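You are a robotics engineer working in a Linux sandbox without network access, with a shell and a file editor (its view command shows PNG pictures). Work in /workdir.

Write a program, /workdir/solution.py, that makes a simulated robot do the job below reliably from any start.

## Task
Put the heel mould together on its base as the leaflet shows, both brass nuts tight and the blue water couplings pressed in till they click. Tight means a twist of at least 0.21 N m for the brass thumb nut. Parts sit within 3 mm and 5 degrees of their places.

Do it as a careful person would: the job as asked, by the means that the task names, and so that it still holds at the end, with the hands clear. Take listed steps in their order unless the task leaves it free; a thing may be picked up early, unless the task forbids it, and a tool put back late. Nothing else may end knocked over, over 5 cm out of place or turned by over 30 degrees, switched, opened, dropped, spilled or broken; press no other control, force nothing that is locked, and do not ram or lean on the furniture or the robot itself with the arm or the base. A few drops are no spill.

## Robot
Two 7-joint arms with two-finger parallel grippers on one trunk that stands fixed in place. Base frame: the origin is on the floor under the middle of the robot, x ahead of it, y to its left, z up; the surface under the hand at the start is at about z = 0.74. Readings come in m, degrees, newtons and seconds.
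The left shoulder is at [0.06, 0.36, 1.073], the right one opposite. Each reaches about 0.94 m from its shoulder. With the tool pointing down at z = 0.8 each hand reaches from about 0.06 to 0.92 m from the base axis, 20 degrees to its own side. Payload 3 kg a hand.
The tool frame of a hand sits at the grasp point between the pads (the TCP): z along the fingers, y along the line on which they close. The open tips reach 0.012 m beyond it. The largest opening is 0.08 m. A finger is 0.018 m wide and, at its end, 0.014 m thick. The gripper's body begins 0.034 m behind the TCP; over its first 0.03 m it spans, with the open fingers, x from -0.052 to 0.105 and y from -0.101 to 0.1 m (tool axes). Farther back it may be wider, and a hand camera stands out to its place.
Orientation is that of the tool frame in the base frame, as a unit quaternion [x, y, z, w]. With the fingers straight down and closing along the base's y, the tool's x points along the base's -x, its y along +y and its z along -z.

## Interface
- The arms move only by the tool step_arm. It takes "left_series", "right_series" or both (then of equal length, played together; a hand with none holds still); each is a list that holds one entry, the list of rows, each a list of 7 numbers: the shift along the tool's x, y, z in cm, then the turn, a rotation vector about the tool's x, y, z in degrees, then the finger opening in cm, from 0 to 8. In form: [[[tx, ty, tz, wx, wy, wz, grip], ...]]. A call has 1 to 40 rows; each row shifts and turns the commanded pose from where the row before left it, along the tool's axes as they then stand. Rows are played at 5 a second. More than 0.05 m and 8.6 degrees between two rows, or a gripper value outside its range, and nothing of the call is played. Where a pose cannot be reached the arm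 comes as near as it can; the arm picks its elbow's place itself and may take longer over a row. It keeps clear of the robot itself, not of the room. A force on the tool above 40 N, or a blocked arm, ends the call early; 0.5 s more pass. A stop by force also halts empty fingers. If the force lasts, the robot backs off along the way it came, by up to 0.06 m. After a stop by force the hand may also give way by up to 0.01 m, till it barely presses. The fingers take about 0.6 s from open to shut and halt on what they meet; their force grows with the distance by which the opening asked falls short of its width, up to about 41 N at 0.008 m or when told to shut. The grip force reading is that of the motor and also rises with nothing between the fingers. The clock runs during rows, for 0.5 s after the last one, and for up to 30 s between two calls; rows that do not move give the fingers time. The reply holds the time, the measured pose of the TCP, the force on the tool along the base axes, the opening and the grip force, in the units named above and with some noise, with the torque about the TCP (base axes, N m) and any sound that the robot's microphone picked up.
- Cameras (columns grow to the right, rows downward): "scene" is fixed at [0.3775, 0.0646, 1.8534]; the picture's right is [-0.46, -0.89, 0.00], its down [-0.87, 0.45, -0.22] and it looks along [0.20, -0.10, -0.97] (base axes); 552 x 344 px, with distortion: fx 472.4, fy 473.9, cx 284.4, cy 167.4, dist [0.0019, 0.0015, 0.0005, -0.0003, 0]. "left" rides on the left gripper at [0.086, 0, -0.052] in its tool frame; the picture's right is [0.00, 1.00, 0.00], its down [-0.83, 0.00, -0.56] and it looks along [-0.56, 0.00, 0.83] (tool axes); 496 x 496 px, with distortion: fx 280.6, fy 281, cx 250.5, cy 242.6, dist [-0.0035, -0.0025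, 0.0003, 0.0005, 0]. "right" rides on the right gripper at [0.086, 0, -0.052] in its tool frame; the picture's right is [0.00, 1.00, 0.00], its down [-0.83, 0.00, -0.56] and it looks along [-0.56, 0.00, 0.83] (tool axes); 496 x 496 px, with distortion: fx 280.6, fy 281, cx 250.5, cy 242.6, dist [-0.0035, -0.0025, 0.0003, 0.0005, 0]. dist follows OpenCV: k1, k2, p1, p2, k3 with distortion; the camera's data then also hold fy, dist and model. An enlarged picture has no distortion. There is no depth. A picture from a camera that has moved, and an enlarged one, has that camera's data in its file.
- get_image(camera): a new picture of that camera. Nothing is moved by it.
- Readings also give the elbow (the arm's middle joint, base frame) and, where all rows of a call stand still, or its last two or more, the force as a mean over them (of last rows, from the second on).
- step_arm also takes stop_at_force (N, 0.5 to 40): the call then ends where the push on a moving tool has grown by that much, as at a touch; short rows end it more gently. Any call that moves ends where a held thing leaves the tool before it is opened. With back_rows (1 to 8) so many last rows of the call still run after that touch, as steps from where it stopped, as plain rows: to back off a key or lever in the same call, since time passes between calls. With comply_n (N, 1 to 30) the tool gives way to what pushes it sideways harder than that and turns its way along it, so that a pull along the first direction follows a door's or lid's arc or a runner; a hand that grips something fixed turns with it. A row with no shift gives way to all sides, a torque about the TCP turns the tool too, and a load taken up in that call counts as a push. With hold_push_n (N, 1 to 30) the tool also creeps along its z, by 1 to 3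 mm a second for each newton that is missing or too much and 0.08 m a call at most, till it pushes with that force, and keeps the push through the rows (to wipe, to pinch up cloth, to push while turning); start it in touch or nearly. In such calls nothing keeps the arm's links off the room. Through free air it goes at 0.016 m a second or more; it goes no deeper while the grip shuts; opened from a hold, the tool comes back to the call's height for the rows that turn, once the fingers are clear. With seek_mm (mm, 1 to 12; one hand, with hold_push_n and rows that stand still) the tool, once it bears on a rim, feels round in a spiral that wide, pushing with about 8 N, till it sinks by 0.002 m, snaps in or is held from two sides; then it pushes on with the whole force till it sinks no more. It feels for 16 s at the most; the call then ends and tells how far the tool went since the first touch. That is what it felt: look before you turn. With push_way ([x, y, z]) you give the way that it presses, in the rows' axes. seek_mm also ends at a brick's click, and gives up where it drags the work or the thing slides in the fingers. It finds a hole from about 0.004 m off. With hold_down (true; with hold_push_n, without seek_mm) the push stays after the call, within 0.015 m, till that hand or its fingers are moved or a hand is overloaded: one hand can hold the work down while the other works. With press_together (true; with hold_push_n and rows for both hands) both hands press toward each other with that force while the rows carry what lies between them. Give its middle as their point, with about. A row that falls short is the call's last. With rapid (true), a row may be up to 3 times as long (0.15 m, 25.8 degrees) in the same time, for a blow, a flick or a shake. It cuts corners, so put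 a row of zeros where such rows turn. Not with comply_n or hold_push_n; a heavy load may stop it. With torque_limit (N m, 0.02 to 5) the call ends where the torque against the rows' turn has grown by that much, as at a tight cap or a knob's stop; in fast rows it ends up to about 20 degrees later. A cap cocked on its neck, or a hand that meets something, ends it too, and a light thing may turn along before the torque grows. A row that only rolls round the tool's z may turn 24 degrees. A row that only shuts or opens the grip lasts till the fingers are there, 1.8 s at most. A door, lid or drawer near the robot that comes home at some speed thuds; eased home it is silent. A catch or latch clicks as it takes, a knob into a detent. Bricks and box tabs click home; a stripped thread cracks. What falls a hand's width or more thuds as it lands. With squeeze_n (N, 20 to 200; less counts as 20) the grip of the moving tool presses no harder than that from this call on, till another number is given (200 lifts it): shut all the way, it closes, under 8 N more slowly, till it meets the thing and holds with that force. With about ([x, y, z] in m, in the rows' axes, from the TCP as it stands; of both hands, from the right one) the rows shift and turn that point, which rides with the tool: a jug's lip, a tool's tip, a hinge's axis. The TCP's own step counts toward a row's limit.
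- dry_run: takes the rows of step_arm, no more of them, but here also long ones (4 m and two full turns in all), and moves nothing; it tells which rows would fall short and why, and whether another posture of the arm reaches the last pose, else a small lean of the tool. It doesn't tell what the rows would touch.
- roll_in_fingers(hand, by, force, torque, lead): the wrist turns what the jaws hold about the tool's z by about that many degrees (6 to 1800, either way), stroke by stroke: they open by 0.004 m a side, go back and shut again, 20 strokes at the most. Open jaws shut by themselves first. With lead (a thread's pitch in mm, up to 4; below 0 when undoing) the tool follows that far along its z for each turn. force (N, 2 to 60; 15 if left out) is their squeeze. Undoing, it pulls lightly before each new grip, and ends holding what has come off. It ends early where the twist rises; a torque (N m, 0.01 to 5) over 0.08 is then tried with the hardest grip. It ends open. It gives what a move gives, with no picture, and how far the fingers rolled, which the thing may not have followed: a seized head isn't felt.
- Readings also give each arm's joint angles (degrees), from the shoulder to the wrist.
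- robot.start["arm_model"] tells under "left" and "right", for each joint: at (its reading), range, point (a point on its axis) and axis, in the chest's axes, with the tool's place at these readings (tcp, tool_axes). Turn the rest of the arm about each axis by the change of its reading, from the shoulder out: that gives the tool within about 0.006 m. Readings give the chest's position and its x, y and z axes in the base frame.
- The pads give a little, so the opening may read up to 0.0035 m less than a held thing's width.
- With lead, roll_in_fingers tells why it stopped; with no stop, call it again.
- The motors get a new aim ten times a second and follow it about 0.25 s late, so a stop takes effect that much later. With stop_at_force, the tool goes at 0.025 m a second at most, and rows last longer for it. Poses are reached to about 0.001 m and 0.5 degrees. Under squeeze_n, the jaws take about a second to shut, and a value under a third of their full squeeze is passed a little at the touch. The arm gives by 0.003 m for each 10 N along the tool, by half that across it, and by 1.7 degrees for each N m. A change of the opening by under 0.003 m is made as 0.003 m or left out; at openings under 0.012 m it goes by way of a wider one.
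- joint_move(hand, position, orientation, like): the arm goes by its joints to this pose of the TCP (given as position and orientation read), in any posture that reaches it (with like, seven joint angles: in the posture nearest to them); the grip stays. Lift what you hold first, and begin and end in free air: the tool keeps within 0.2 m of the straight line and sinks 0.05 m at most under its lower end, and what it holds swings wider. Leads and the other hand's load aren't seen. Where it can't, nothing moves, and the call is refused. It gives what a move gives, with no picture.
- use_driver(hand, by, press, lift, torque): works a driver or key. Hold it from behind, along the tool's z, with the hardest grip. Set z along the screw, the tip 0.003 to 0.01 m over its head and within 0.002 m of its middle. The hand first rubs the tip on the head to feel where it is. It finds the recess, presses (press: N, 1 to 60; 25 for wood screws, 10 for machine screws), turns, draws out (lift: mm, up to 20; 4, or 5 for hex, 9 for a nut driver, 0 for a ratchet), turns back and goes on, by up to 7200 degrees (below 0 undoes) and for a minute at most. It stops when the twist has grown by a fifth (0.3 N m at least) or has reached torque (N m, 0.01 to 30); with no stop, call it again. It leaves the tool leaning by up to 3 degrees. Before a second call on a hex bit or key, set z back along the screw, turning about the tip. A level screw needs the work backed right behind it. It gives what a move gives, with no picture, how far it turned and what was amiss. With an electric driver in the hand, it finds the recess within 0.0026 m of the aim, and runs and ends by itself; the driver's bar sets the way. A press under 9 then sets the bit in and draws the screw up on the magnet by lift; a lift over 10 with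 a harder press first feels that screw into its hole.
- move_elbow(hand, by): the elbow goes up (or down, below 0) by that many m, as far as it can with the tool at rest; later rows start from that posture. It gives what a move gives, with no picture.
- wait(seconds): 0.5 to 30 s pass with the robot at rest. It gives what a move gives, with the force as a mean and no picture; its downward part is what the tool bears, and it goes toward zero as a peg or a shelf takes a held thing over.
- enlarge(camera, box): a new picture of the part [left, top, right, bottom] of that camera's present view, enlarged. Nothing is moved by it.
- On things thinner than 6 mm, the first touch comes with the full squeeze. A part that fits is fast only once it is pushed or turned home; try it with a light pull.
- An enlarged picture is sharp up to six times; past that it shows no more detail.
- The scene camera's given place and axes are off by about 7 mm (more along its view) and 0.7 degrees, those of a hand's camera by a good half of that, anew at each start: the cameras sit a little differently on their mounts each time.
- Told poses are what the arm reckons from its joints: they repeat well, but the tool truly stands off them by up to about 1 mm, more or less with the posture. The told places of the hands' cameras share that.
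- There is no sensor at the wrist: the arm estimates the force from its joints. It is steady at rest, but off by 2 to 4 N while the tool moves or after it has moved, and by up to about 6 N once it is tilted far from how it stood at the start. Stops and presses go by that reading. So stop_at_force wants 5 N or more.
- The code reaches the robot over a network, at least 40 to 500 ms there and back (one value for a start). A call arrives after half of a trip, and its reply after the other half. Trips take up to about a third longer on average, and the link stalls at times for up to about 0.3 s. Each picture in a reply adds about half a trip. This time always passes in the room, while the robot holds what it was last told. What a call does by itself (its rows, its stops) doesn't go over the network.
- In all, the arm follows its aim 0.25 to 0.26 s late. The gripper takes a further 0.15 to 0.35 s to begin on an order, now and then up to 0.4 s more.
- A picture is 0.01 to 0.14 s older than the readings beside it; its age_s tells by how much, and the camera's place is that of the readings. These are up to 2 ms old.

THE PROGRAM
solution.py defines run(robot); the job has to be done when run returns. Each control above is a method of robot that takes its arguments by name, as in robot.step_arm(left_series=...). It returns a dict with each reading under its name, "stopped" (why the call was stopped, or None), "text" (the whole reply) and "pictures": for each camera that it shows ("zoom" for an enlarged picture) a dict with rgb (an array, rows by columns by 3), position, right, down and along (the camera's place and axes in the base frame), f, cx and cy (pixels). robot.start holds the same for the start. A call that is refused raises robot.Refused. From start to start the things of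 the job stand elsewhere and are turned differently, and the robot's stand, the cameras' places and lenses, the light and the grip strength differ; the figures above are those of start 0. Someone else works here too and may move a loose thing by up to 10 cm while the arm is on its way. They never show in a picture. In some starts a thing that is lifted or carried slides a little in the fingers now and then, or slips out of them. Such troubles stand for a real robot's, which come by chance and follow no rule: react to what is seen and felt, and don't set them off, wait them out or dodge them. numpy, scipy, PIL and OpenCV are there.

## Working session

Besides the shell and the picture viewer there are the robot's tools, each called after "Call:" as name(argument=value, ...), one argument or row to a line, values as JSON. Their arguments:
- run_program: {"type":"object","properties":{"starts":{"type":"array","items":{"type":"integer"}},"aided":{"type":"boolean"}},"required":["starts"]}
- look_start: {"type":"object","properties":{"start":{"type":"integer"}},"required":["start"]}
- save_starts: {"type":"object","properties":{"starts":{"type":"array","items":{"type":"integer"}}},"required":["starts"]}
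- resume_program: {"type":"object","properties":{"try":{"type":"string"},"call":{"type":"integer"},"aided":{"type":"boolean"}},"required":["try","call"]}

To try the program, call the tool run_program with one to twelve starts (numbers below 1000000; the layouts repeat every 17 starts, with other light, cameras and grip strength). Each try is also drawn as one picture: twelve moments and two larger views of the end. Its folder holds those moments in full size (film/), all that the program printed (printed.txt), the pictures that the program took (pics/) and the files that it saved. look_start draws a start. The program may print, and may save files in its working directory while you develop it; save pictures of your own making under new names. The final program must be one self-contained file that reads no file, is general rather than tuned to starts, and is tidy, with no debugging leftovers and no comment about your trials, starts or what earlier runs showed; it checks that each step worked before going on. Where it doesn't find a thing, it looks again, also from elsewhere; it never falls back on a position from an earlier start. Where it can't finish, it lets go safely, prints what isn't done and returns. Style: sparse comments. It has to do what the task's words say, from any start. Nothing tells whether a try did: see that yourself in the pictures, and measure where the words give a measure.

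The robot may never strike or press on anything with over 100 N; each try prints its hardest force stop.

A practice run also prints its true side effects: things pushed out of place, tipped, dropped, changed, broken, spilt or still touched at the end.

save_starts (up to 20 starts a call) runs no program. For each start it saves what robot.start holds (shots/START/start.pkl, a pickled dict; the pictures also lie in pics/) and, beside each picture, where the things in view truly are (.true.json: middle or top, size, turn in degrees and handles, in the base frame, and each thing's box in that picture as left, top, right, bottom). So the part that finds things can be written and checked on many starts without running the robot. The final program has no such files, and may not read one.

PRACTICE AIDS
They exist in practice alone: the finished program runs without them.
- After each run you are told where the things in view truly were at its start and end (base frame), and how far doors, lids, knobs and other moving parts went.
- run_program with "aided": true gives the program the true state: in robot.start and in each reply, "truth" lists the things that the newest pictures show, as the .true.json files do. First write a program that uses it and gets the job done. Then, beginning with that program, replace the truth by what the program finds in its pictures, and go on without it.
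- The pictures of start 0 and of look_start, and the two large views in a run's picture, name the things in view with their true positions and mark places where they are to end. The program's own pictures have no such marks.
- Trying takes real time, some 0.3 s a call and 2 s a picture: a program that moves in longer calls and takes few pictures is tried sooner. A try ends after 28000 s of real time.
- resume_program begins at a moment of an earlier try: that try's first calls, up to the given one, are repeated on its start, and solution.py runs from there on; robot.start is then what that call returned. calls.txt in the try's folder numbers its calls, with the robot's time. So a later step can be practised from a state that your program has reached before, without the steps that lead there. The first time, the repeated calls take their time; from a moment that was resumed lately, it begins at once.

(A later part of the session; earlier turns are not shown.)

```bash
cd /workdir && cat src/g_work.py
```

```text
HAND = np.vstack([PALM, fingers(0, OPEN / 2, OPEN)])
TOUCH = 10
GIVE = 0.22 * MM
THREAD = 8 * MM


class Mover:
    """Moves the hands over the table and looks at things."""

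    def __init__(self, bench, arms):
        self.bench, self.arms = bench, arms
        self.move, self.held, self.unloads = None, None, 0

    @property
    def berth(self):
        """A missing part may lie on top of anything, so an empty hand keeps that much higher."""
        return 0.045 * bool(self.bench.missing() and not self.held)

    def routes(self, arm, start, target, load=None, but=()):
        """Ways over everything from one pose to another, straight or by the near side of the table; the best first."""
        relief, found = self.bench.relief(*but, least=0.05), []
        cloud = HAND if load is None else np.vstack([HAND, load])
        inward = [Pose(end.R, np.clip(end.p, (0.47, -0.45, 0), (0.5, 0.45, 9))) for end in (start, target)]
        for via in ([], inward[:1], inward[1:], inward):
            ends = [start, *via, target]
            R, p = stacked([start] + [pose for a, b in zip(ends, ends[1:]) for pose in arm.between(a, b, 0.012, 5)])
            lowest = floors(cloud, R, p, relief, (10,)).max() + 0.012 + self.berth
            for floor in lowest + 0.02 * np.arange(8):
                cost, forearm = arm.posture(R, np.maximum(p, (-9, -9, floor)))
                if headroom(forearm, relief).min() > 0:
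                    break
            cost = floor - self.berth - TABLE + 0.04 * len(via) + 0.3 * (cost.max() == np.inf)
            stops = [Pose(end.R, np.maximum(end.p, (-9, -9, floor))) for end in ends] + [target]
            if cost < 0.2 and not via:
                yield stops
            else:
                found.append((cost, stops))
        yield from (stops for _, stops in sorted(found, key=lambda pair: pair[0]))

    def over(self, pose, least=0.06, cloud=HAND):
        """The pose raised till the hand is clear of everything, however wide it opens."""
        floor = floors(cloud, *stacked([pose]), self.bench.relief(), (10,))[0, 0]
        return Pose(pose.R, (*pose.p[:2], max(pose.p[2] + least, floor + 0.012)))

    def intrusion(self, pose, opening, *but):
        """How far short of the pose the hand would be stopped, coming from above."""
        return floors(np.vstack([PALM, fingers(opening)]), *stacked([pose]), self.bench.relief(*but), (0,))[0, 0] - pose.p[2]

    def load(self, arm):
        return self.held(self.move.thing.shape.skin[:500]) if self.held and self.move.arm is arm else None

    def fly(self, arm, target):
        """Moves the hand over everything to a pose; gives whether it got there."""
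        if self.load(arm) is None and arm.grip < OPEN:
            self.drive(arm, self.over(arm.aim, 0), step=0.01)
            arm.grip = OPEN
        for stops in self.routes(arm, arm.aim, target, self.load(arm)):
            if arm.can(*stops):
                self.drive(arm, *[stop for stop in stops[:-1] for _ in range(3)], target, target)
                note_arm(arm)
                return np.linalg.norm(arm.pose.p - target.p) < 0.01 and np.linalg.norm(rotvec(arm.pose.R @ target.R.T)) < 0.07
        return False

    def park(self, arm):
        """Brings the hand home, and the arm back to an easy posture, which it loses over many moves."""
        arrived = np.linalg.norm(arm.pose.p - arm.home.p) < 0.02 or self.fly(arm, arm.home)
        if not arrived:
            self.drive(arm, Pose(arm.aim.R, np.maximum(arm.aim.p, (-9, -9, arm.home.p[2]))))
        if not arrived or arm.is_wound:
            note('  unwind', arm.side, arrived, arm.swivel, arm.read('joint angles').round())
            arm.unwind()
            self.check_hold(arm.state['stopped'])

    def travel(self, arm, target):
        for each in sorted(self.arms, key=lambda each: each is arm):
            if each is not arm or arm.is_wound and not self.held:
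                self.park(each)
        if not self.fly(arm, target):
            self.park(arm)
            if not self.fly(arm, target):
                raise Trouble(f'the {arm.side} hand finds no way')
        if arm.swivel > 20:
            note('  elbow', arm.side, arm.swivel)
            arm.act('move_elbow', by=0.3)
            note('  elbow now', arm.swivel, ((arm.pose.p - target.p) / MM).round(1))
            self.check_hold(arm.state['stopped'])

    def drive(self, arm, *stops, **options):
        """A move that may be stopped only by a touch that it feels for; gives whether it was."""
        stopped = arm.go(*stops, **options)['stopped']
        self.check_hold(stopped)
        if stopped and 'stop_at_force' not in options:
            raise Trouble(f'the {arm.side} hand was {stopped}')
        return bool(stopped)

    def check_hold(self, stopped):
        if stopped and 'as was asked' not in stopped: note('  STOP', stopped, self.move and self.move.arm.width, self.move and self.move.arm.pose.p.round(3), self.move and heard(self.move.arm))
        if self.held and ('left the tool' in str(stopped) or self.move.arm.width < 3 * MM):
            self.bench.leads.append((self.move.arm.pose @ self.held)(self.move.thing.shape.middle))
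            self.held = None
            raise Mishap(f'the {self.move.thing.shape.name} slipped out')

    def lower(self, arm, end, past=0.0, force=TOUCH, first=()):
        """Goes down to a pose, or till it touches; gives how far short of it the hand stays."""
        if headroom(arm.forearm + end.p - arm.pose.p, self.bench.relief()) < -4 * MM:
            raise Trouble(f'there is no room for the {arm.side} forearm')
        n = 0 if self.held else int((arm.aim.p[2] - end.p[2] - 0.01) / (5 * MM))
        if n < 2 or not self.drive(arm, end.shifted(0.01 * Z), step=5 * MM, stop_at_force=force):
            self.drive(arm, *first, end.shifted(-past * Z), step=2 * MM, stop_at_force=force)
        note('  lower', ((arm.pose.p - end.p) / MM).round(1), arm.read('ft_force').round(1), arm.state['stopped'], heard(arm))
        return arm.pose.p[2] - end.p[2]

    def peer(self, point, distance, span, count=2):
        """Pictures of a place from several sides."""
        relief, options, views = self.bench.relief(), [], []
        marks = point + square(span / MM / 4, span / MM / 8)
        marks[:, 2] += np.clip(5 * MM - relief.gap(marks), 0, None)
        for arm in self.arms:
            poses = [arm.aiming(point, distance * k, attitude(yaw, lean))
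                     for k in (1, 1.35) for yaw in range(0, 360, 30) for lean in (-12, 4, 20)]
            R, p = stacked(poses)
            low = floors(HAND[::3], R, p, relief, (15,))[:, 0] + max(0.02, 0.01 + self.berth) > p[:, 2]
            for pose, cost in zip(poses, np.where(low, np.inf, reach_cost(arm, R, p, relief))):
                way = pose(arm.lens.p) - point
                hidden = (relief.gap(marks[:, None] + unit(point + way - marks)[:, None] * RAY[10:, None]) < 0).any(1).mean()
                options.append([cost + 6 * hidden + 3 * np.linalg.norm(way) / distance + arm.effort(pose), arm, pose, way])
        for _ in range(count + 4):
            cost, arm, pose, way = min(options, key=lambda option: option[0])
            if cost == np.inf or len(views) == count:
                break
            for option in options:
                option[0] += 4 * ramp(angle(option[3], way), 50, 5)
            with contextlib.suppress(Trouble):
                self.travel(arm, pose)
                views.append(arm.look(point, span))
        return views

    def close_views(self, shape, point):
        return self.peer(point, 0.17, 2 * shape.radius + 0.07, 3)

    def confirm(self, arm, thing, leeway=1):
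        """Fits a thing anew from where the hand hovers, and in doubt from more sides; gives how it has shifted, if only a little."""
        shape, old, hover = thing.shape, squared(thing.shape, thing.pose), arm.aim
        span = 2 * shape.radius + 0.04
        views = [arm.look(thing.middle, span)]
        verdict, pose = self.bench.refit(thing, views)
        shot(views[0], [(shape, pose)], 'confirm')
        note('  confirm', *verdict, *shape.apart(pose, old))
        sure = shape.alike(pose, old) and verdict.edges > 0.6 or lies_flat(shape, pose) and verdict.edges > 0.78
        if shape is not PLATE and (not sure or views[0].find(pose(shape.skin[:100]))[2].mean() < 0.7):
            views += self.peer(thing.middle, 0.17, span + 0.03)
            verdict, pose = self.bench.refit(thing, views)
            shot(views[-1], [(shape, pose)], 'confirm2')
            note('  confirm again', *verdict, *shape.apart(pose, old))
        if not verdict.firm:
            self.bench.lose(thing)
            raise Mishap(f'the {shape.name} is not where it was')
        thing.pose = shape.nearest(squared(shape, pose), old)
        if not shape.alike(thing.pose, old, leeway):
            raise Mishap(f'the {shape.name} lies otherwise than thought')
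        if len(views) > 1:
            self.travel(arm, hover)
        return thing.pose @ old.inv()


class Worker(Mover):
    """Handles single parts and keeps the bench up to date."""

    def take(self, move):
        arm, thing = move.arm, move.thing
        self.travel(arm, self.over(move.grasp))
        grasp, width = self.confirm(arm, thing, 2.4) @ move.grasp, np.ptp(move.held(thing.shape.skin)[:, 1])
        if np.linalg.norm(grasp.p - move.grasp.p) > 2.5 * MM and self.intrusion(grasp, move.opening, thing) > 0:
            raise Mishap(f'the {thing.shape.name} lies too near something else')
        routes = self.routes(arm, grasp, move.goal.pose @ move.held.inv(), move.held(thing.shape.skin[:500]), (thing,))
        if not any(arm.can(grasp, *stops) for stops in routes):
            raise Trouble('the move is out of reach')
        arm.grip = move.opening
        self.drive(arm, *[self.over(grasp)] * 4)
        if self.lower(arm, grasp) > 2.5 * MM:
            raise Trouble(f'something is in the way of the {thing.shape.name}')
        held = move.held.shifted(((arm.pose.inv() @ grasp @ move.held).p - move.held.p) * (1, 0, 1))
        arm.open(0)
        note('  shut', arm.width / MM, width / MM, arm.read('gripper_force'))
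        if not 0.6 * width < arm.width < move.opening - 3 * MM:
            if arm.width < 3 * MM:
                self.bench.doubt(thing)
            arm.open(move.opening)
            raise Trouble(f'the grip on the {thing.shape.name} failed')
        self.bench.things.remove(thing)
        thing.pose, self.move, self.held, self.unloads = arm.pose @ held, move, held, 0
        self.drive(arm, grasp.shifted(0.03 * Z), step=4 * MM)
        if self.bench.rim[cell_of(thing.middle)] < 0.11:
            self.leave_rim(arm)

    def leave_rim(self, arm):
        """Draws the held part inward low over the table, since near the edge a fall would end on the floor."""
        relief, rim, ways = self.bench.relief(), self.bench.rim, []
        cloud = np.vstack([PALM, fingers(arm.width), self.load(arm)])
        for degrees in range(0, 360, 20):
            R, p = stacked([arm.aim.shifted(far * level(degrees)) for far in np.linspace(0, 0.15, 16)])
            p[:, 2] = max(floors(cloud, R, p, relief, (10,)).max() + 0.01, p[0, 2])
            cost = 1.5 * (p[0, 2] - arm.aim.p[2]) + rim[cell_of(p[0])] - rim[cell_of(p[-1])] + reach_cost(arm, R, p, relief).max() / 200
            ways.append((cost, [Pose(R[0], p[i]) for i in (0, 0, -1)]))
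        cost, stops = min(ways, key=lambda way: way[0])
        note('  rim', cost, rim[cell_of(stops[0].p)], rim[cell_of(stops[-1].p)], (stops[0].p[2] - arm.aim.p[2]) / MM)
        if cost < 0 and arm.can(*stops):
            self.drive(arm, *stops, step=0.02)

    def in_hand(self):
        """Sees how the part sits in the fingers; in doubt, against more than one background."""
        arm, shape = self.move.arm, self.move.thing.shape
        tool, start, views = arm.pose, arm.pose @ self.held, []
        for rise in (0, 0.035, 0.08):
            if rise:
                self.drive(arm, *[tool.shifted(rise * (Z - X / 2))] * 3, step=0.02)
            views.append(arm.look((arm.pose @ self.held)(shape.middle), 2 * shape.radius + 0.025))
            views[-1].told = tool @ arm.pose.inv() @ views[-1].told
            pose = refine(shape, start, views, Relief.BARE, (1, 1, 1, 0.4, 0.6, 0.4), axes=tool.R)
            edges = judge(shape, pose, views, Relief.BARE).edges
            if edges > 0.8:
                break
        else:
            steps, tries = grid(range(-12, 13), [0], range(-12, 13)) @ tool.R.T * MM, []
            for degrees in range(-27, 28, 3):
                turned = start.turned(turn(tool.R[:, 1], degrees), tool(PAD))
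                score = scan(shape, turned, steps, views, Relief.BARE, 100) - 5 * np.linalg.norm(steps, axis=1)
                tries.append((score.max() - abs(degrees) / 500, turned.shifted(steps[score.argmax()])))
            for _, rough in sorted(tries, key=lambda t: -t[0])[:4]:
                other = refine(shape, rough, views, Relief.BARE, (2, 1, 2, 0.5, 3, 0.5), axes=tool.R)
                if judge(shape, other, views, Relief.BARE).edges > edges + 0.05:
                    edges, pose = judge(shape, other, views, Relief.BARE).edges, other
        shot(views[-1], [(shape, pose)], 'hand')
        note('  in hand', edges, len(views), ((pose(shape.middle) - start(shape.middle)) @ tool.R / MM).round(1), np.degrees(rotvec(pose.R @ start.R.T) @ tool.R).round(1))
        if edges > 0.45:
            self.held = tool.inv() @ pose

    def bring(self, shift):
        """Carries the held part to a place near its goal, and checks the hold on the way."""
        arm, goal = self.move.arm, self.move.goal
        self.travel(arm, self.over((goal.pose @ self.held.inv()).shifted(shift), 0, self.load(arm)).shifted(0.035 * Z))
        self.in_hand()
        end = goal.pose @ self.held.inv()
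        if self.intrusion(end, arm.width + 2 * MM) > 4 * MM:
            raise Trouble(f'the {self.move.thing.shape.name} has slid too far in the fingers')
        hover = end.shifted(shift)
        self.drive(arm, Pose(hover.R, np.maximum(hover.p, (-9, -9, arm.aim.p[2]))), hover, hover, step=0.014, bend=4)

    def host_shift(self, arm, slot):
        """How far a slot seems to lie from where it is thought to be; the held part's look shares that error."""
        shape, host, view = self.move.thing.shape, self.bench.all(slot.host)[0], arm.view(5, 5, 490, 490)
        for piece in shape.pieces:
            view.cover(view.camera.local((arm.pose @ self.held)(piece)))
        relief = self.bench.solids(host)
        pose = refine(host.shape, host.pose, [view], relief, (1, 1, 0.3, 0.05, 0.05, 0.1), (1.5, 1, 0.6))
        shot(view, [(host.shape, pose)], 'host')
        note('  host', judge(host.shape, pose, [view], relief).edges, ((pose(slot.local.p) - host.pose(slot.local.p)) / MM).round(1))
        if judge(host.shape, pose, [view], relief).edges > 0.45:
            return pose(slot.local.p) - host.pose(slot.local.p)
        return arm.pose.R[:, 1] * self.held(shape.middle)[1]

    def insert(self):
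        """Brings the held part into its slot."""
        arm, goal, slot = self.move.arm, self.move.goal, self.move.goal.slot
        aside = self.bench.all(slot.host)[0].pose.R @ slot.aside
        hover, gate = aside + (slot.entry + 0.012) * Z, (0.017 if aside.any() else slot.entry + 3 * MM) * Z
        for radius in (1.5, 2.5, 1.5):
            self.bring(hover)
            seat = goal.settled.shifted(self.host_shift(arm, slot)) @ self.held.inv()
            self.drive(arm, *[seat.shifted(hover)] * 3, step=5 * MM)
            if self.lower(arm, seat.shifted(aside + gate)) < 2 * MM:
                arm.aim = arm.pose
                if self.feel_in(arm, seat, seat.shifted(gate), radius * MM):
                    if aside.any():
                        snug = Pose(seat.R, (*(seat.p - aside / 2)[:2], arm.pose.p[2] + MM))
                        self.drive(arm, snug, step=MM, stop_at_force=TOUCH)
                    return
            self.drive(arm, Pose(seat.R, (*arm.pose.p[:2], seat.p[2] + hover[2])), step=4 * MM)
        raise Trouble(f'the {slot.name} does not go in')

    def feel_in(self, arm, seat, gate, radius):
        """Lowers the part into its slot, a nut only onto its thread; where it catches, pushes harder, then tries all round."""
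        goal = self.move.goal
        short, past = (THREAD * Z, 0) if goal.slot.shape is NUT else (goal.pose.p - goal.settled.p, 2 * MM)
        enough = max(short[2] + 1.5 * MM, goal.slot.tight)
        self.lower(arm, seat.shifted(short), 1.5 * MM, first=[gate] * 2)
        for degrees in (None, 0, 180, 60, 240, 120, 300):
            high = arm.pose.p[2] - seat.p[2]
            if high < enough:
                return True
            if degrees is None:
                self.lower(arm, seat.shifted(short), 2 * past, 2 * TOUCH)
            else:
                aim = seat.shifted(radius * level(degrees))
                self.drive(arm, arm.pose.shifted(4 * MM * Z), *[aim.shifted((high + 4 * MM) * Z)] * 2)
                self.lower(arm, aim.shifted(short), past, 1.5 * TOUCH)
        return arm.pose.p[2] - seat.p[2] < max(enough, min(goal.slot.entry / 2, 6 * MM))

    def push(self, arm, force):
        """Presses down till the hand sinks no more. Under load it strays aside and cants the part, so it yields to that force;
        gives how far it has yielded."""
        shifts, snaps = [np.zeros(3)], arm.snaps
        for _ in range(6):
            before = arm.pose.p
            arm.press(force, shifts[-1])
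            shifts.append(np.clip(GIVE * arm.read('ft_force'), -2 * MM, 2 * MM) * (1, 1, 0))
            note('  push', ((arm.pose.p - before) / MM).round(1), arm.read('ft_force').round(1), arm.read('moment').round(2), arm.state['stopped'], heard(arm))
            if arm.snaps > snaps or before[2] - arm.pose.p[2] < 0.6 * MM and np.linalg.norm(shifts[-1]) < 0.5 * MM:
                break
        return sum(shifts[:-1])

    def tighten(self, arm):
        """Screws the nut down; it is tight once the twist has stopped the wrist, and at once stops it again."""
        stops = 0
        for _ in range(6):
            reply = arm.act('roll_in_fingers', by=1800, force=60, torque=0.3, lead=1.25)
            note('  roll', (arm.pose.p / MM).round(1), reply['stopped'], heard(arm), arm.state['clock'])
            stops = stops * (reply['fingers rolled'] < 120) + 1 if 'torque asked' in str(reply['stopped']) else 0
            if stops == 2:
                break
        arm.grip = arm.width
        return stops == 2

    def hand_over(self, meetings):
        """Passes the plate to the other hand, which comes from its far side and so holds it turned over."""
        move, giver = self.move, self.move.arm
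        for taker, tool, grip in meetings[:40:5]:
            grasp = tool @ self.held @ grip
            if self.fly(giver, tool) and any(taker.can(*stops, grasp) for stops in self.routes(taker, taker.aim, grasp @ BACK)):
                break
        else:
            raise Trouble('the hands find no way to meet')
        self.in_hand()
        plate = giver.pose @ self.held
        if not self.fly(taker, plate @ grip @ BACK):
            raise Trouble(f'the {taker.side} hand finds no way')
        view = taker.look(plate(PLATE.middle), 0.3)
        grasp = refine(PLATE, plate, [view], Relief.BARE, (2, 2, 2, 0.5, 0.5, 0.5), (4, 3, 2, 1)) @ grip
        shot(view, [(PLATE, grasp @ grip.inv())], 'meet')
        note('  meet', judge(PLATE, grasp @ grip.inv(), [view], Relief.BARE).edges, (plate.local(grasp.p) - grip.p).round(4), giver.read('joint angles').round(), taker.read('joint angles').round())
        self.drive(taker, *[grasp @ BACK] * 2)
        if not self.drive(taker, grasp, grasp, step=5 * MM, stop_at_force=1.5 * TOUCH):
            taker.open(0)
        note('  both', taker.width, taker.read('ft_force').round(1), giver.read('ft_force').round(1), (grasp.local(taker.pose.p) / MM).round(1))
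        if abs(taker.width - giver.width) < 3 * MM:
            self.move, self.held = move._replace(arm=taker, held=grip.inv()), grip.inv()
            move.thing.pose = PLATE.resting(move.goal.settled.R @ FLIP.R, move.goal.settled(PLATE.middle), TABLE)
        free = giver if self.move.arm is taker else taker
        free.open(OPEN)
        self.drive(free, free.aim @ BACK, step=0.01)

    def set_down(self, goal):
        self.bring(0.04 * Z)
        if self.lower(self.move.arm, goal.pose @ self.held.inv(), 1.5 * MM) > 0.01:
            raise Trouble('the place on the table is not free')
        self.let_go(goal.settled)

    def abandon(self, spot):
        """Puts the held part down as it comes, with the fingers straight down."""
        arm, thing = self.move.arm, self.move.thing
        R, cloud = attitude(heading(spot - arm.shoulder[:2])), np.vstack([HAND, self.load(arm)])
        target = Pose(R, (*(spot - (R @ self.held(thing.shape.middle))[:2]), TABLE))
        self.travel(arm, self.over(target, 0, cloud).shifted(0.02 * Z))
        self.lower(arm, target.shifted(-(cloud @ R[2]).min() * Z), 1.5 * MM)
        self.let_go(arm.pose @ self.held)
        self.bench.lose(thing)

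    def let_go(self, pose):
        """Opens a little and rises; the part is taken to be at the pose."""
        arm, thing = self.move.arm, self.move.thing
        thing.pose, self.held = pose, None
        self.bench.things.append(thing)
        if arm.grip == 0:
            arm.open(max(arm.width, np.ptp(self.move.held(thing.shape.skin)[:, 1])) + 5 * MM)
        self.withdraw(arm)

    def withdraw(self, arm):
        self.drive(arm, arm.pose.shifted(0.02 * Z), step=4 * MM)
        self.drive(arm, self.over(arm.aim, 0.035))
        arm.open(OPEN)

    def transfer(self, move):
        arm, thing, goal = move.arm, move.thing, move.goal
        note('==', thing.shape.name, thing.middle.round(3), 'to', goal.slot.name if goal.slot else goal.pose.p.round(3), arm.side, move.cost, desc(move.grasp), '>', desc(goal.pose @ move.held.inv()), 'clock', arm.state['clock'])
        if self.held:
            self.move = move
        else:
            self.take(move)
        if goal.slot is None:
            self.set_down(goal)
            with contextlib.suppress(Trouble):
                self.confirm(arm, thing)
            return
        snaps = arm.snaps
        self.insert()
        thing.slot, thing.tries = goal.slot, 0
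        if goal.slot.tight and thing.shape is not NUT:
            arm.press(1, -self.push(arm, 25))
            note('  eased', (arm.pose.p / MM).round(1), arm.read('ft_force').round(1), arm.state['stopped'])
        thing.fast = self.tighten(arm) if thing.shape is NUT else arm.snaps > snaps or thing.shape is not COUPLING
        self.let_go(goal.settled)
        self.inspect(arm, thing)

    def inspect(self, arm, thing):
        """Sees whether a part sits in its slot, and how high; if not, it is noted where it is, or lost."""
        shape, span = thing.shape, 2 * thing.shape.radius + 0.04
        views = [arm.look(thing.middle, span)]
        edges, pose = self.bench.seating(thing, views)
        if edges < 0.6 or not shape.alike(pose.shifted((thing.pose.p - pose.p) * Z * bool(thing.slot.tight)), thing.pose, 0.8):
            views += self.peer(thing.middle, 0.15 + shape.radius, span)
            edges, pose = self.bench.seating(thing, views)
        off, tilt = pose(shape.middle) - thing.middle, shape.apart(pose, thing.pose)[1]
        thing.high = max(off[2], 0.0)
        thing.done = thing.fast and thing.high < (1.2 if shape is SPRUE and not thing.tries else 2) * MM and tilt < 3.5
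        if edges < 0.48:
            self.bench.lose(thing)
            raise Trouble(f'the {thing.slot.name} is not seen in its place')
        if np.linalg.norm(off[:2]) > 2.5 * MM or not (thing.done or thing.slot.tight or thing.tries < 1 and shape is not CAVITY):
            thing.pose, thing.slot, thing.done = pose, None, False
            raise Trouble(f'the {shape.name} does not sit right')

    def secure(self, thing):
        """Screws or presses home a part that is in its slot but not known to be fast."""
        nut, tight, top = thing.shape is NUT, thing.slot.tight, thing.pose((0, 0, thing.shape.hull[:, 2].max()))
        note('== secure', thing.slot.name, thing.high / MM, thing.tries)
        tip, relief = (0, 0, 0) if nut else (4.5 * MM, 0, 0.012), self.bench.relief(thing)
        seats = [Pose(R, top - R @ tip) for R in map(attitude, range(0, 360, 30))]
        R, p = stacked(seats)
        hindered = np.clip(floors(fingers(0.04 * nut), R, p, relief, (1,))[:, 0] - p[:, 2], 0, None) / MM
        options = [(cost + arm.effort(seat), arm, seat) for arm in self.arms
                   for seat, cost in zip(seats, hindered + reach_cost(arm, R, p, relief))]
        _, arm, seat = min(options, key=lambda option: option[0])
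        self.travel(arm, self.over(seat, 0.035 + thing.high))
        thing.tries += 1
        if nut:
            arm.open(0.04)
            self.lower(arm, seat.shifted(thing.high * Z))
            thing.fast = self.tighten(arm)
            self.withdraw(arm)
        elif tight or thing.high > 2 * MM:
            snaps = arm.snaps
            arm.open(0)
            self.lower(arm, seat, 1.5 * MM)
            yielded = self.push(arm, 28 if tight else 15)
            if tight and (arm.pose.p[2] > seat.p[2] + 2 * MM or not thing.fast and arm.snaps == snaps):
                inward = unit((arm.shoulder - seat.p) * (1, 1, 0))
                self.drive(arm, arm.aim.shifted(7 * MM * (0.22 * inward - Z)), step=MM, stop_at_force=20)
                note('  hard', ((arm.pose.p - seat.p) / MM).round(1), arm.read('ft_force').round(1))
            arm.press(1, -yielded)
            thing.fast = thing.fast or arm.snaps > snaps
            self.withdraw(arm)
        self.inspect(arm, thing)

    def pull(self, thing, pull):
        arm, way = pull.arm, pull.end.p - pull.start.p
        note('== pull', thing.shape.name, thing.middle.round(3), arm.side, pull.opening, desc(pull.start), (way / MM).round(1))
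        self.travel(arm, self.over(pull.start))
        self.confirm(arm, thing)
        if not arm.can(pull.start, pull.end, self.over(pull.end)):
            raise Trouble(f'the {thing.shape.name} is out of reach')
        arm.open(pull.opening)
        if self.lower(arm, pull.start) > 3 * MM:
            raise Trouble(f'something is in the way at the {thing.shape.name}')
        thing.pose = thing.pose.shifted(0.75 * way * (1, 1, 0))
        self.bench.lose(thing)
        self.drive(arm, pull.start.shifted(way * Z), pull.end, pull.end, step=4 * MM if thing.shape is PLATE else 2 * MM, stop_at_force=25)
        note('  pulled', ((arm.pose.p - pull.end.p) / MM).round(1), arm.read('ft_force'), arm.state['stopped'])
        clear = arm.pose.shifted(-2 * MM * unit(way) * (thing.shape is PLATE))
        self.drive(arm, clear, clear, clear.shifted(0.03 * Z), step=4 * MM)
```

```bash
cd /workdir && cat src/b_parts.py && cat off.py sim.py all.sh && sed -n 1,130p src/e_bench.py
```

```text
TABLE = 0.74
HOLE_Y, PORT_Y, BUSH_Y, STUD_Y = 32.4, 64, 96, 128
PLATE_Z = 83.6
FLIP = Pose(turn(Y, 180), (0, 0, 12 * MM))
SIDES = (turn(Y, 90), turn(Y, -90), turn(X, 90), turn(X, -90))


def make_base():
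    s = Shape('base', 4).box((-45, -150, 0), (45, 150, 20), DARK).frame(45, 150, 20).box((-28, -3, 20), (28, 3, 32.4), DARK)
    for k in (-1, 1):
        s.box((k * 27.4, -82, 20), (k * 35.4, 82, 32.4), DARK).box((-28, k * 76, 20), (28, k * 82, 32.4), DARK)
        for x, z in ((27.4, 20), (28.9, 32.4), (33.9, 32.4)):
            s.line((k * x, -72, z), (k * x, 72, z))
        s.ring(8.25, 20, (0, k * HOLE_Y)).bore([(8.25, 6), (8.25, 20.5)], (0, k * HOLE_Y))
        s.lathe([(12, 20), (12, 32.5)], BRASS, (0, k * BUSH_Y), (1,), (0,)).ring(8.05, 32.5, (0, k * BUSH_Y))
        s.bore([(7.2, 6), (7.2, 31.2), (8.2, 32.8)], (0, k * BUSH_Y))
        s.lathe([(9, 20), (9, PLATE_Z)], GREY, (0, k * STUD_Y), (1,), (0,))
        s.lathe([(4, PLATE_Z), (4, 110), (3, 111.6)], GREY, (0, k * STUD_Y), (2,), (0,))
        s.ring(4.9, 21.2, (-33, k * 138)).ring(4.9, 21.2, (33, k * 138))
    return s.done(period=180)


def make_plate():
    s = Shape('cover plate', 4).box((-26, -143, 0), (26, 143, 12)).frame(26, 143, 12).frame(26, 143, 0)
    s.pieces = [corners((-26, y, 0), (26, y + 26, 12)) * MM for y in range(-143, 143, 26)]
    for k in (-1, 1):
        for y, r in ((HOLE_Y, 5.75), (BUSH_Y, 7.3), (STUD_Y, 4.7)):
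            s.ring(r, 12, (0, k * y)).ring(r, 0, (0, k * y)).bore([(r, -1), (r, 13)], (0, k * y))
        s.lathe([(8.8, 12), (8.8, 16)], BLUE, (0, k * PORT_Y), (0, 1)).ring(4.8, 16, (0, k * PORT_Y))
        s.ring(4.05, 0, (0, k * PORT_Y)).bore([(4.05, -1), (4.05, 15), (4.9, 16.3)], (0, k * PORT_Y))
    return s.done(period=180)


def make_cavity():
    """The open face is toward +x."""
    s = Shape('cavity block').box((-14.5, -27, 0), (14.5, 27, 52)).posts(14.5, 27, 0, 52)
    s.bore([(8.5, -1), (8.5, 10), (5, 11), (6, 20), (21.5, 46), (21.5, 53)], (14.5, 0))
    for z, r, depth in ((0, 8.5, 10), (52, 21.5, 46)):
        s.line((-14.5, -27, z), (-14.5, 27, z)).ring(r, z, (14.5, 0), (90, 270))
        for k in (-1, 1):
            s.line((-14.5, k * 27, z), (14.5, k * 27, z)).line((14.5, k * 27, z), (14.5, k * r, z))
            s.line((14.5, k * r, z), (14.5, k * r, depth))
    return s.done((0, 180, *SIDES), 360)


def make_leaflet():
    """The foot edge lies along y; the sheet leans back toward +x."""
    s, up = Shape('leaflet', 8), turn(Y, -58) @ X
    s.line((0, -210, 2), (0, 210, 2)).coat(np.array([up * t + Y * y for t, y in grid((4, 12), range(-205, 206, 10))]), Z, GREY)
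    for k in (-1, 1):
        s.line(k * 210 * Y, k * 210 * Y + 150 * up)
    for t in range(0, 310, 3):
        s.boxes.append((np.array([t * up[0], -211, 0]) * MM, np.array([(t + 3) * up[0] + 1, 211, (t + 3) * up[2]]) * MM))
    s.pieces = [corners(*box) for box in s.boxes] + [corners((0.16, -0.211, 0), (0.2, 0.211, 0.26))]
    s.hull, s.middle, s.radius, s.boxes = np.vstack(s.pieces), np.zeros(3), 0.25, []
    return s


BASE, PLATE, CAVITY, LEAFLET = make_base(), make_plate(), make_cavity(), make_leaflet()
RACK = (Shape('rack', 4).box((-22, -82, 0), (22, 82, 26), WOOD).frame(22, 82, 26).frame(22, 82, 0)
        .bore([(7.6, 4), (7.6, 27)], (0, -60)).bore([(7.6, 4), (7.6, 27)], (0, 60)).bore([(6, 4), (6, 27)]).done(period=180))
PIN = (Shape('core pin', 2).lathe([(7, 0), (7.9, 1.5), (7.9, 23.6), (7, 24.6)], DARK, rings=(1, 2, 3), tubes=(1,))
       .lathe([(1.8, 24.6), (1.8, 35), (1, 36)], GREY, tubes=(0,)).done((0, 90)))
LOCK = (Shape('locking block').box((-7, -27, 4), (7, 27, 41.5), BRASS).frame(7, 27, 4).frame(7, 27, 41.5).posts(7, 27, 4, 41.5)
        .box((-5, -25, 0), (5, 25, 4), BRASS).frame(5, 25, 0).box((-6.5, -26.5, 41.5), (6.5, 26.5, 42), BRASS).frame(6.5, 26.5, 42)
        .done((0, 180, SIDES[0], SIDES[2]), 180))
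SEAT = (Shape('seat core').lathe([(19, 0), (21, 2), (21, 5.4)], DARK, rings=(0,))
        .lathe([(24, 5.4), (24, 15.5), (23.1, 16.5)], DARK, rings=(0, 1, 2), tubes=(0,))
        .ring(7.5, 16.5).ring(6.5, 0).bore([(6.5, -1), (6.5, 15.5), (7.7, 16.8)]).done((0, 180, 90)))
PILLAR = Shape('guide pillar').lathe([(5, 0), (7, 3), (7, 93), (5, 96)], GREY, rings=(0, 3), tubes=(1,)).done((90, 0))
NUT = (Shape('thumb nut', 2).lathe([(8.8, 0), (8.8, 7.8)], BRASS, rings=(0,), tubes=(0,))
       .lathe([(15.2, 7.8), (15.2, 17.8), (14, 19)], BRASS, rings=(0, 1, 2), tubes=(0,))
       .ring(5.1, 19).ring(5.1, 0).bore([(5.1, -1), (5.1, 20)]).done((0, 180, 90, 50.5)))
SPRUE = (Shape('sprue bush', 2).lathe([(4, 0), (5.15, 2), (5.15, 20.2)], COPPER, rings=(0,), tubes=(1,))
         .lathe([(11, 20.2), (11, 32.2), (10, 33.4)], COPPER, rings=(0, 1, 2), tubes=(0,))
         .ring(2.9, 33.4).bore([(2.9, 25), (2.9, 34)]).done((0, 180, 90, 72)))
COUPLING = (Shape('water coupling', 2).lathe([(2.9, 0), (3.85, 1.4), (3.85, 11)], BRASS, rings=(0, 2), tubes=(1,))
            .lathe([(8.5, 11), (8.5, 27.1), (6.8, 29)], BLUE, rings=(0, 1, 2), tubes=(0,))
            .lathe([(4.4, 29), (4.4, 33.5), (3.4, 35)], BRASS, rings=(0, 2), tubes=(0,)).done((90, 0, 180)))


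def hand_pieces(opening):
    """Convex pieces of the gripper in its own frame: four of the fingers, then body, sensor box, camera and wrist."""
    w, pieces = opening / MM / 2, []
    for k in (-1, 1):
        knuckle = corners((-9.3, k * (w + 6), -6), (9.3, k * (w + 14.5), -5))
        pieces.append(np.vstack([knuckle, corners((-8.8, k * w, -5.5), (8.8, k * (w + 13), 12))]))
        pieces.append(np.vstack([knuckle, corners((-10.5, k * (w + 11), -35), (10.5, k * (w + 26.5), -24))]))
    pieces += [corners((-22, -104, -100), (22, 104, -32.5)), corners((-54, -19.5, -85), (-20, 19.5, -42.5)),
               corners((-13, -13, -27), (13, 13, -1)) @ turn(Y, -34.2).T + (86, 0, -52),
               np.vstack([corners((80, -7, -77), (84, 7, -64)), corners((20, -7, -102), (24, 7, -89))]),
               corners((-35, -112, -140), (35, 112, -100)),
               np.vstack([circle(52, z, (0, 0), 12) for z in (-102, -260)])]
    return [piece * MM for piece in pieces]


class Slot:
    """A part's place on its host. entry: the height over it from which the part is guided;
    aside: how far outward it comes down; shorts: the heights over it at which it may be let go;
    tight: the height below which it has to be pressed or screwed."""

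    def __init__(self, shape, host, y, z, entry, yaw=0, aside=0, shorts=(0,), tight=0):
        self.shape, self.host, self.entry, self.shorts, self.tight = shape, host, entry * MM, shorts, tight * MM
        self.local, self.aside = Pose(turn(Z, np.sign(y) * yaw), (0, y * MM, z * MM)), np.sign(y) * aside * MM * Y
        self.name = shape.name if y == 0 else f'{shape.name} at {y:+.0f} mm'


def pair(shape, host, y, *sizes, **more):
    return [Slot(shape, host, k * y, *sizes, **more) for k in (1, -1)]


STEPS = [pair(PIN, BASE, HOLE_Y, 6, 14, shorts=(0, 3, 6)),
         pair(CAVITY, BASE, HOLE_Y - 14.5, 20, 22, 90), pair(CAVITY, BASE, HOLE_Y + 14.5, 20, 52, -90, 2),
         pair(LOCK, BASE, 68.8, 20, 52, 90, 2), pair(SEAT, BASE, HOLE_Y, 66.6, 5.4),
         pair(PILLAR, BASE, BUSH_Y, 6, 26.5), [Slot(PLATE, BASE, 0, PLATE_Z, 28)], pair(NUT, PLATE, STUD_Y, 12, 16, tight=11.5),
         pair(SPRUE, PLATE, HOLE_Y, -8.2, 20.2, shorts=(0, 4, 8), tight=16.5), pair(COUPLING, PLATE, PORT_Y, 5, 11, shorts=(0, 4), tight=8)]
"offline harness"
import pickle,glob,sys,time,json,re,os
for f in sorted(glob.glob('/workdir/src/[a-y]_*.py')): exec(compile(open(f).read(),f,'exec'))
from mont import mont
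np.set_printoptions(suppress=True,linewidth=170)
def load(f):
    start,out,*rest=pickle.load(open(f,"rb")); globals()["BASE0"]=Pose(*rest); st=dict(start); arms={s:Arm(None,st,s) for s in ('left','right')}; views=[]
    for side,pic,state in out:
        st.update({k:v for k,v in state.items() if k!='pictures'}); views.append(View(pic,arms[side]))
    return arms,views
def draw(v,things,relief=None,k=2):
    im=cv2.resize((255*(rgb_of(v)/255.)**0.75).astype(np.uint8),None,fx=k,fy=k)
    for sh,T in things:
        for s in sights(sh,T,[v],relief or Relief()):
            P=T(s.points); t=s.tangents@T.R.T*sh.pitch*MM*.3
            for a,b in zip(v.pixel(P-t),v.pixel(P+t)):
                cv2.line(im,tuple((((a+.5)*k-.5)*16).astype(int).tolist()),tuple((((b+.5)*k-.5)*16).astype(int).tolist()),(255,0,0),1,cv2.LINE_AA,4)
    return im[::-1,::-1].copy()
PAL=np.array([(40,70,110),(200,200,200),(70,40,70),(255,220,0),(255,80,30),(0,60,255),(150,110,70)])
def paint(v):
    s=v.stuff/255.; s=s*np.array([1,1,1.05,1,1,1,.9])[:,None,None]
    im=(PAL[s.argmax(0)]*s.max(0).clip(0,1)[...,None]).astype(np.uint8); im[v.hand<9]=(0,120,0); return cv2.resize(im[::-1,::-1],None,fx=2,fy=2)
SH={s.name:s for s in (BASE,PLATE,CAVITY,PIN,LOCK,SEAT,PILLAR,NUT,SPRUE,COUPLING,RACK,LEAFLET)}
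def world(d):
    arms,views=load(d+'/survey.pkl'); th,cl,top,m=pickle.load(open(d+'/world.pkl','rb')); W=Bench(); W.clutter,W.top=cl,top
    for n,R,p in th: W.add(SH[n],Pose(R,p))
    W.base=W.things[0]
    for s,a in arms.items(): a.mount=Pose(*m[s])
    return arms,views,W
def crops(views,P,things,n=3,half=45,relief=None):
    out=[]
    for v in best_views(views,np.array(P),n):
        im=draw(v,things,relief,4); u=(495-v.pixel(np.array(P)))*4
        out.append(cv2.getRectSubPix(im,(half*8,half*8),(float(u[0]),float(u[1]))))
    return out
from PIL import Image
def ck(path):
    return restore(None,path)
def zooms(tr,t0,t1=1e9):
    ns=sorted(int(os.path.basename(f).split('_')[0]) for f in glob.glob(f'runs/{tr}/pics/*_zoom.png')); ts=[float(l.split()[1]) for l in open(f'runs/{tr}/calls.txt') if 'enlarge' in l][-len(ns):]
    return [n for n,t in zip(ns,ts) if t0<t<t1]
def pic(tr,n,arm,width=.08):
    p=json.load(open(f'runs/{tr}/pics/{n:03d}_zoom.json')); p['rgb']=np.array(Image.open(f'runs/{tr}/pics/{n:03d}_zoom.png').convert('RGB'))
    arm.state[arm.side+'_gripper_width']=width; return View(p,arm)
def views_of(tr,job,t0,t1=1e9):
    ns=sorted(int(os.path.basename(f).split('_')[0]) for f in glob.glob(f'runs/{tr}/pics/*_zoom.png')); A={a.side:a for a in job.arms}
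    if os.path.exists(f'runs/{tr}/views.txt'):
        L=[l.split() for l in open(f'runs/{tr}/views.txt')]
        return [pic(tr,n,A[s],float(w)) for n,(s,w,t) in zip(ns[-len(L):],L) if t0<float(t)<t1]
    return [pic(tr,n,A['left' if json.load(open(f'runs/{tr}/pics/{n:03d}_zoom.json'))['position'][1]>0.03 else 'right']) for n in zooms(tr,t0,t1)]
def replay(tr):
    "job with the survey's views (no detection yet) and the rough base"
    L=int(tr.split('start')[1])%17
    class R: start=pickle.load(open(f'shots/{L}/start.pkl','rb'))
    job=Job(R); ns=sorted(int(os.path.basename(f).split('_')[0]) for f in glob.glob(f'runs/{tr}/pics/*_zoom.png')); A={a.side:a for a in job.arms}
    for a in job.arms: a.cast=colour_cast(np.array(Image.open(f'runs/{tr}/pics/000_{a.side}.png').convert('RGB')))
    Ls=[l.split() for l in open(f'runs/{tr}/views.txt')]; views=[]; base=None; n0=0
    while base is None:
        two=[pic(tr,ns[n0+i],A['left']) for i in (0,1)]; views+=two; n0+=2
        for pose in slabs(views, DARK, 90, 300, 22, np.arange(-45, 46, 2.5), 3):
            pose = settle(BASE, pose, two, Relief.BARE, 8, (-2, 0, 2), LOOSE)
            if base is None and judge(BASE, pose, two, Relief.BARE, 1).good: base=Pose(turn(Z, heading(pose.R[:, 0])), (*pose.p[:2], TABLE))
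    views=[]; last=None
    for n,(s,w,t) in list(zip(ns,Ls))[n0:]:
        p=json.load(open(f'runs/{tr}/pics/{n:03d}_zoom.json'))
        views.append(pic(tr,n,A[s],float(w)))
        if s=='right' and len(views)>8 and all(v.arm.side=='right' and v.camera.p[2]<TABLE+.305 for v in views[-6:]) or len(views)>=40: break
    return job,views,base
def truth_of(L):
    truth={}
    for f in glob.glob(f'shots/{L}/pics/*.true.json'):
        for x in json.load(open(f))['things']: truth[tuple(x['centre'])]=x['name']
    return truth
def save_job(job,f):
    cwd=os.getcwd(); os.chdir(os.path.dirname(f)); job.arms[0].state['clock']=0.0; checkpoint(job); os.chdir(cwd)
ST0=pickle.load(open('/workdir/shots/0/start.pkl','rb'))
def fk(side,q):
    m=ST0['arm_model'][side]; T=Pose(p=ST0['chest position']); ax=[]
    for p,a,d in zip(m['point'],m['axis'],np.subtract(q,m['at'])):
        ax.append((T(p),T.R@a)); T=T@Pose().turned(turn(a,d),np.array(p))
    return T@Pose(np.transpose(m['tool_axes']),m['tcp']),ax
exec(open('off.py').read())
def mock(job,quiet=False):
    W=job.bench; K=job.worker; lost=[]; T=[time.time()]; _lose=W.lose; job.n=0; job.log=[]
    def lose(t): lost.append(t); _lose(t)
    W.lose=lose
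    def dt(): a=time.time()-T[0]; T[0]=time.time(); return f'{a:.0f}s'
    def transfer(m):
        t,g=m.thing,m.goal; job.n+=1
        line=f"{t.shape.name} {t.middle.round(3)[:2]} {int(angle(t.pose.R[:,2],Z))} > {g.slot.name[-8:] if g.slot else (g.pose.p.round(2)[:2].tolist(),int(angle(g.settled.R[:,2],Z)))} {m.arm.side[0]} {m.cost:.1f} {desc(m.grasp)} op{m.opening*1e3:.0f} > {desc(g.pose@m.held.inv())} {dt()}"
        job.log.append(line)
        if not quiet and (g.slot is None and t.shape is not PLATE and m.cost>4 or m.cost>5): print(line)
        t.pose,t.slot,t.done=g.settled,g.slot,g.slot is not None
        if job.n>40: raise Halt('loop')
    def pull(pl,u):
        B=W.base.pose; job.n+=1
        q=B.inv()@PLATE.nearest(pl.pose,B); al=B.local(u.start.p)[1]-q.p[1]
        if abs(al)<u.opening/2-.005: q=Pose(np.eye(3),(0.095,q.p[1],0))
        else:
            dd=np.linalg.norm(u.start.p-u.end.p)-.005; lever=.143+abs(al)-u.opening/2-.007
            q=q.turned(turn(Z,np.sign(al)*np.degrees(dd/lever)),q((0,-np.sign(al)*.143,0)))
        pl.pose=B@q
    def search(shape): raise Halt('SEARCH '+shape.name+str([t.middle.round(3) for t in lost]))
    K.transfer,K.pull,job.search=transfer,pull,search
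    globals()['checkpoint']=lambda j:None
    return job
if __name__=='__main__':
    job=mock(ck(sys.argv[1]+'/ck_0.0.pkl')); t=time.time(); print('--- L',int(sys.argv[1].split('start')[1])%17)
    try: job.assemble(); print('OK',job.n,f'{time.time()-t:.0f}s plate',[l[12:60] for l in job.log if l.startswith('cover')][0])
    except Halt as t: print('FAIL',t)
#!/bin/bash
# all.sh script [args]: run on all 17 stored surveys -> v/o_TRY.txt
s=$1; shift; export OMP_NUM_THREADS=1 OPENBLAS_NUM_THREADS=1
tr ' ' '\n' < S17 | xargs -P2 -I{} sh -c "python3 $s {} $* > v/o_{}.txt 2>&1"
for t in $(cat S17); do cat v/o_$t.txt; done


CELL = 2 * MM
COUNTS = {RACK: 2, PLATE: 1, PIN: 2, CAVITY: 4, LOCK: 2, SEAT: 2, PILLAR: 2, NUT: 2, SPRUE: 2, COUPLING: 2}
MAIN_STUFF = {CAVITY: GREY, SEAT: DARK, LOCK: BRASS, NUT: BRASS, SPRUE: COPPER, COUPLING: BLUE, PIN: DARK, PILLAR: GREY}


class Thing:
    def __init__(self, shape, pose):
        self.shape, self.pose, self.slot = shape, pose, None
        self.fast, self.done, self.high, self.tries = False, False, 0.0, 0

    @property
    def middle(self):
        return self.pose(self.shape.middle)

    @property
    def height(self):
        return height_of(self.shape, self.pose)


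def height_of(shape, pose):
    """How high over the table its lowest point is, in mm."""
    return (pose(shape.hull)[:, 2].min() - TABLE) / MM


def laid(shape, R):
    """The attitudes in which a part can rest, each reached from this one by the shortest turn; the nearest first."""
    if shape.period:
        ups = [*np.eye(3), *-np.eye(3)]
    else:
        ups = [turn(Z, heading(R[2])) @ (np.hypot(*rest[2, :2]), 0, rest[2, 2]) for rest in shape.rests]
    return [swing(R @ up, Z) @ R for up in sorted(ups, key=lambda up: -up @ R[2])]


def lies_flat(shape, pose):
    """Whether it rests on the table itself."""
    return height_of(shape, pose) < 1.5 and angle(laid(shape, pose.R)[0][2], pose.R[2]) < (1 if shape is PLATE else 2.5)


def squared(shape, pose):
    """The pose put into the way of resting that it is close to, if there is one, and onto the table if it is that low."""
    axis = max(pose.R.T if shape.period else pose.R.T[2:], key=lambda a: abs(a[2]))
    if abs(axis[2]) > (0.9998 if shape is PLATE else 0.99):
        pose = pose.turned(swing(axis * np.sign(axis[2]), Z), pose(shape.middle))
    return shape.resting(pose.R, pose(shape.middle), TABLE) if height_of(shape, pose) < 1.5 else pose


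def best_fit(fits):
    return max(fits, key=lambda fit: fit[0].weight, default=(Verdict(0, 0, -9), None))


def cell_of(points):
    """Rows and columns in the maps made by from_above."""
    cells = np.clip(np.round((points[..., :2] - Relief.LOW) / CELL).astype(int), 0, np.array(Relief.SIZE) // 2 - 1)
    return cells[..., 0], cells[..., 1]


def from_above(views, layers, height):
    """The mean of the views' layers on a level plane, and how many views show each cell."""
    size = (Relief.SIZE[1] // 2, Relief.SIZE[0] // 2)
    total = np.zeros((*size[::-1], 2), np.float32)
    for view, (layer, valid) in zip(views, layers):
        camera = view.camera
        lens = np.c_[view.f / 2 * np.eye(3)[:, :2], np.r_[(view.centre - 0.5) / 2, 1]]
        H = lens @ np.c_[camera.R[1] * CELL, camera.R[0] * CELL, camera.local(np.r_[Relief.LOW, TABLE + height * MM])]
        both = np.dstack([layer * valid / 255, valid]).astype(np.float32)
        total += cv2.warpPerspective(both, H, size, flags=cv2.WARP_INVERSE_MAP | cv2.INTER_LINEAR)
    return total[..., 0] / np.maximum(total[..., 1], 0.5), total[..., 1]


def tints(views, stuff):
    return [(view.stuff[stuff], view.hand > 1) for view in views]


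def peaks(image, apart, least, most=30):
    """The places (in m) of the highest local maxima of a map made by from_above."""
    rows, cols = np.nonzero((image >= cv2.dilate(image, disc(apart))) & (image > least))
    found = []
    for i in np.argsort(-image[rows, cols]):
        place = Relief.LOW + CELL * np.array([rows[i], cols[i]])
        if len(found) < most and all(np.linalg.norm(place - other) > apart * CELL for other in found):
            found.append(place)
    return found


def specks(views, stuff):
    """Points in space at which several views agree on a small patch of one colour."""
    heights, layers = np.arange(12, 150, 4), tints(views, stuff)
    levels = (from_above(views, layers, height) for height in heights)
    maps = np.array([cv2.GaussianBlur(share * (count > 1.5), (0, 0), 3) for share, count in levels])
    return [np.r_[p, TABLE + heights[maps[(..., *cell_of(p))].argmax()] * MM] for p in peaks(maps.max(0), 12, 0.3, 8)]


def slabs(views, stuff, width, length, height, yaws, most):
    """Rough poses of oblongs of one colour on the mat."""
    tint, mat = from_above(views, tints(views, stuff), height)[0], from_above(views, tints(views, MAT), height)[0]
    half = int(np.hypot(width, length) / 4 + 12)
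    cells = grid(range(-half, half + 1), range(-half, half + 1), [0]) * 2
    best, best_yaw = np.zeros((2, *tint.shape), np.float32)
    for yaw in yaws:
        out = (np.abs(cells @ turn(Z, yaw))[:, :2] - (width / 2, length / 2)).max(1).reshape(2 * half + 1, -1)
        inner, halo = (out < 0) / (out < 0).sum(), ((out > 2) & (out < 16)) / ((out > 2) & (out < 16)).sum()
        score = cv2.filter2D(tint - 0.3 * mat, -1, inner - halo)
        best_yaw[score > best], best = yaw, np.maximum(score, best)
    return [Pose(turn(Z, best_yaw[cell_of(p)]), (*p, TABLE)) for p in peaks(best, 30, 0.4, most)]


def plate_by_rings(a, b, views, relief):
    y, near = unit(a - b), best_views(views, (a + b) / 2, 6)
    x = unit(np.cross(y, Z))
    rolled = [Pose(np.c_[x, y, np.cross(x, y)] @ turn(Y, roll), (a + b) / 2) @ Pose(p=-0.015 * Z) for roll in range(-48, 49, 8)]
    rough = ranked(PLATE, rolled, square(4, 2, range(-6, 7, 2)), near, relief, 150, 1.5)[0][1]
    return squared(PLATE, refine(PLATE, refine(PLATE, rough, near, relief, LOOSE, (4, 3)), views, relief, LOOSE))


def plate_face_down(flat, views, relief):
    """Fits the plate, rings down and perhaps tilted, near a level pose. Its holes repeat, so it is also slid lengthwise."""
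    near, turns = best_views(views, flat(PLATE.middle), 4), grid(range(-20, 21, 4), (-20, 0, 20))
    poses = [flat @ Pose().turned(turn(X, pitch) @ turn(Y, roll), PLATE.middle) @ FLIP for pitch, roll in turns]
    pose = ranked(PLATE, poses, square(12, 3, range(-12, 13, 4)), near, Relief.BARE, 100, 2)[0][1]
    for reaches in (6, 5, 4, 3), (4, 3, 2):
        pose = refine(PLATE, pose, near, Relief.BARE, LOOSE, reaches)
        pose = ranked(PLATE, [pose], grid((-2, 0, 2), range(-40, 41, 2), range(-4, 5, 2)) @ pose.R.T * MM, near, Relief.BARE, 200)[0][1]
    return squared(PLATE, refine(PLATE, pose, views, relief, LOOSE))


def calibrate(views, base):
    """Finds how each camera truly sits on its hand, from where the base appears in its pictures."""
    arms, bare = list({view.arm.side: view.arm for view in views}.values()), Relief()
```

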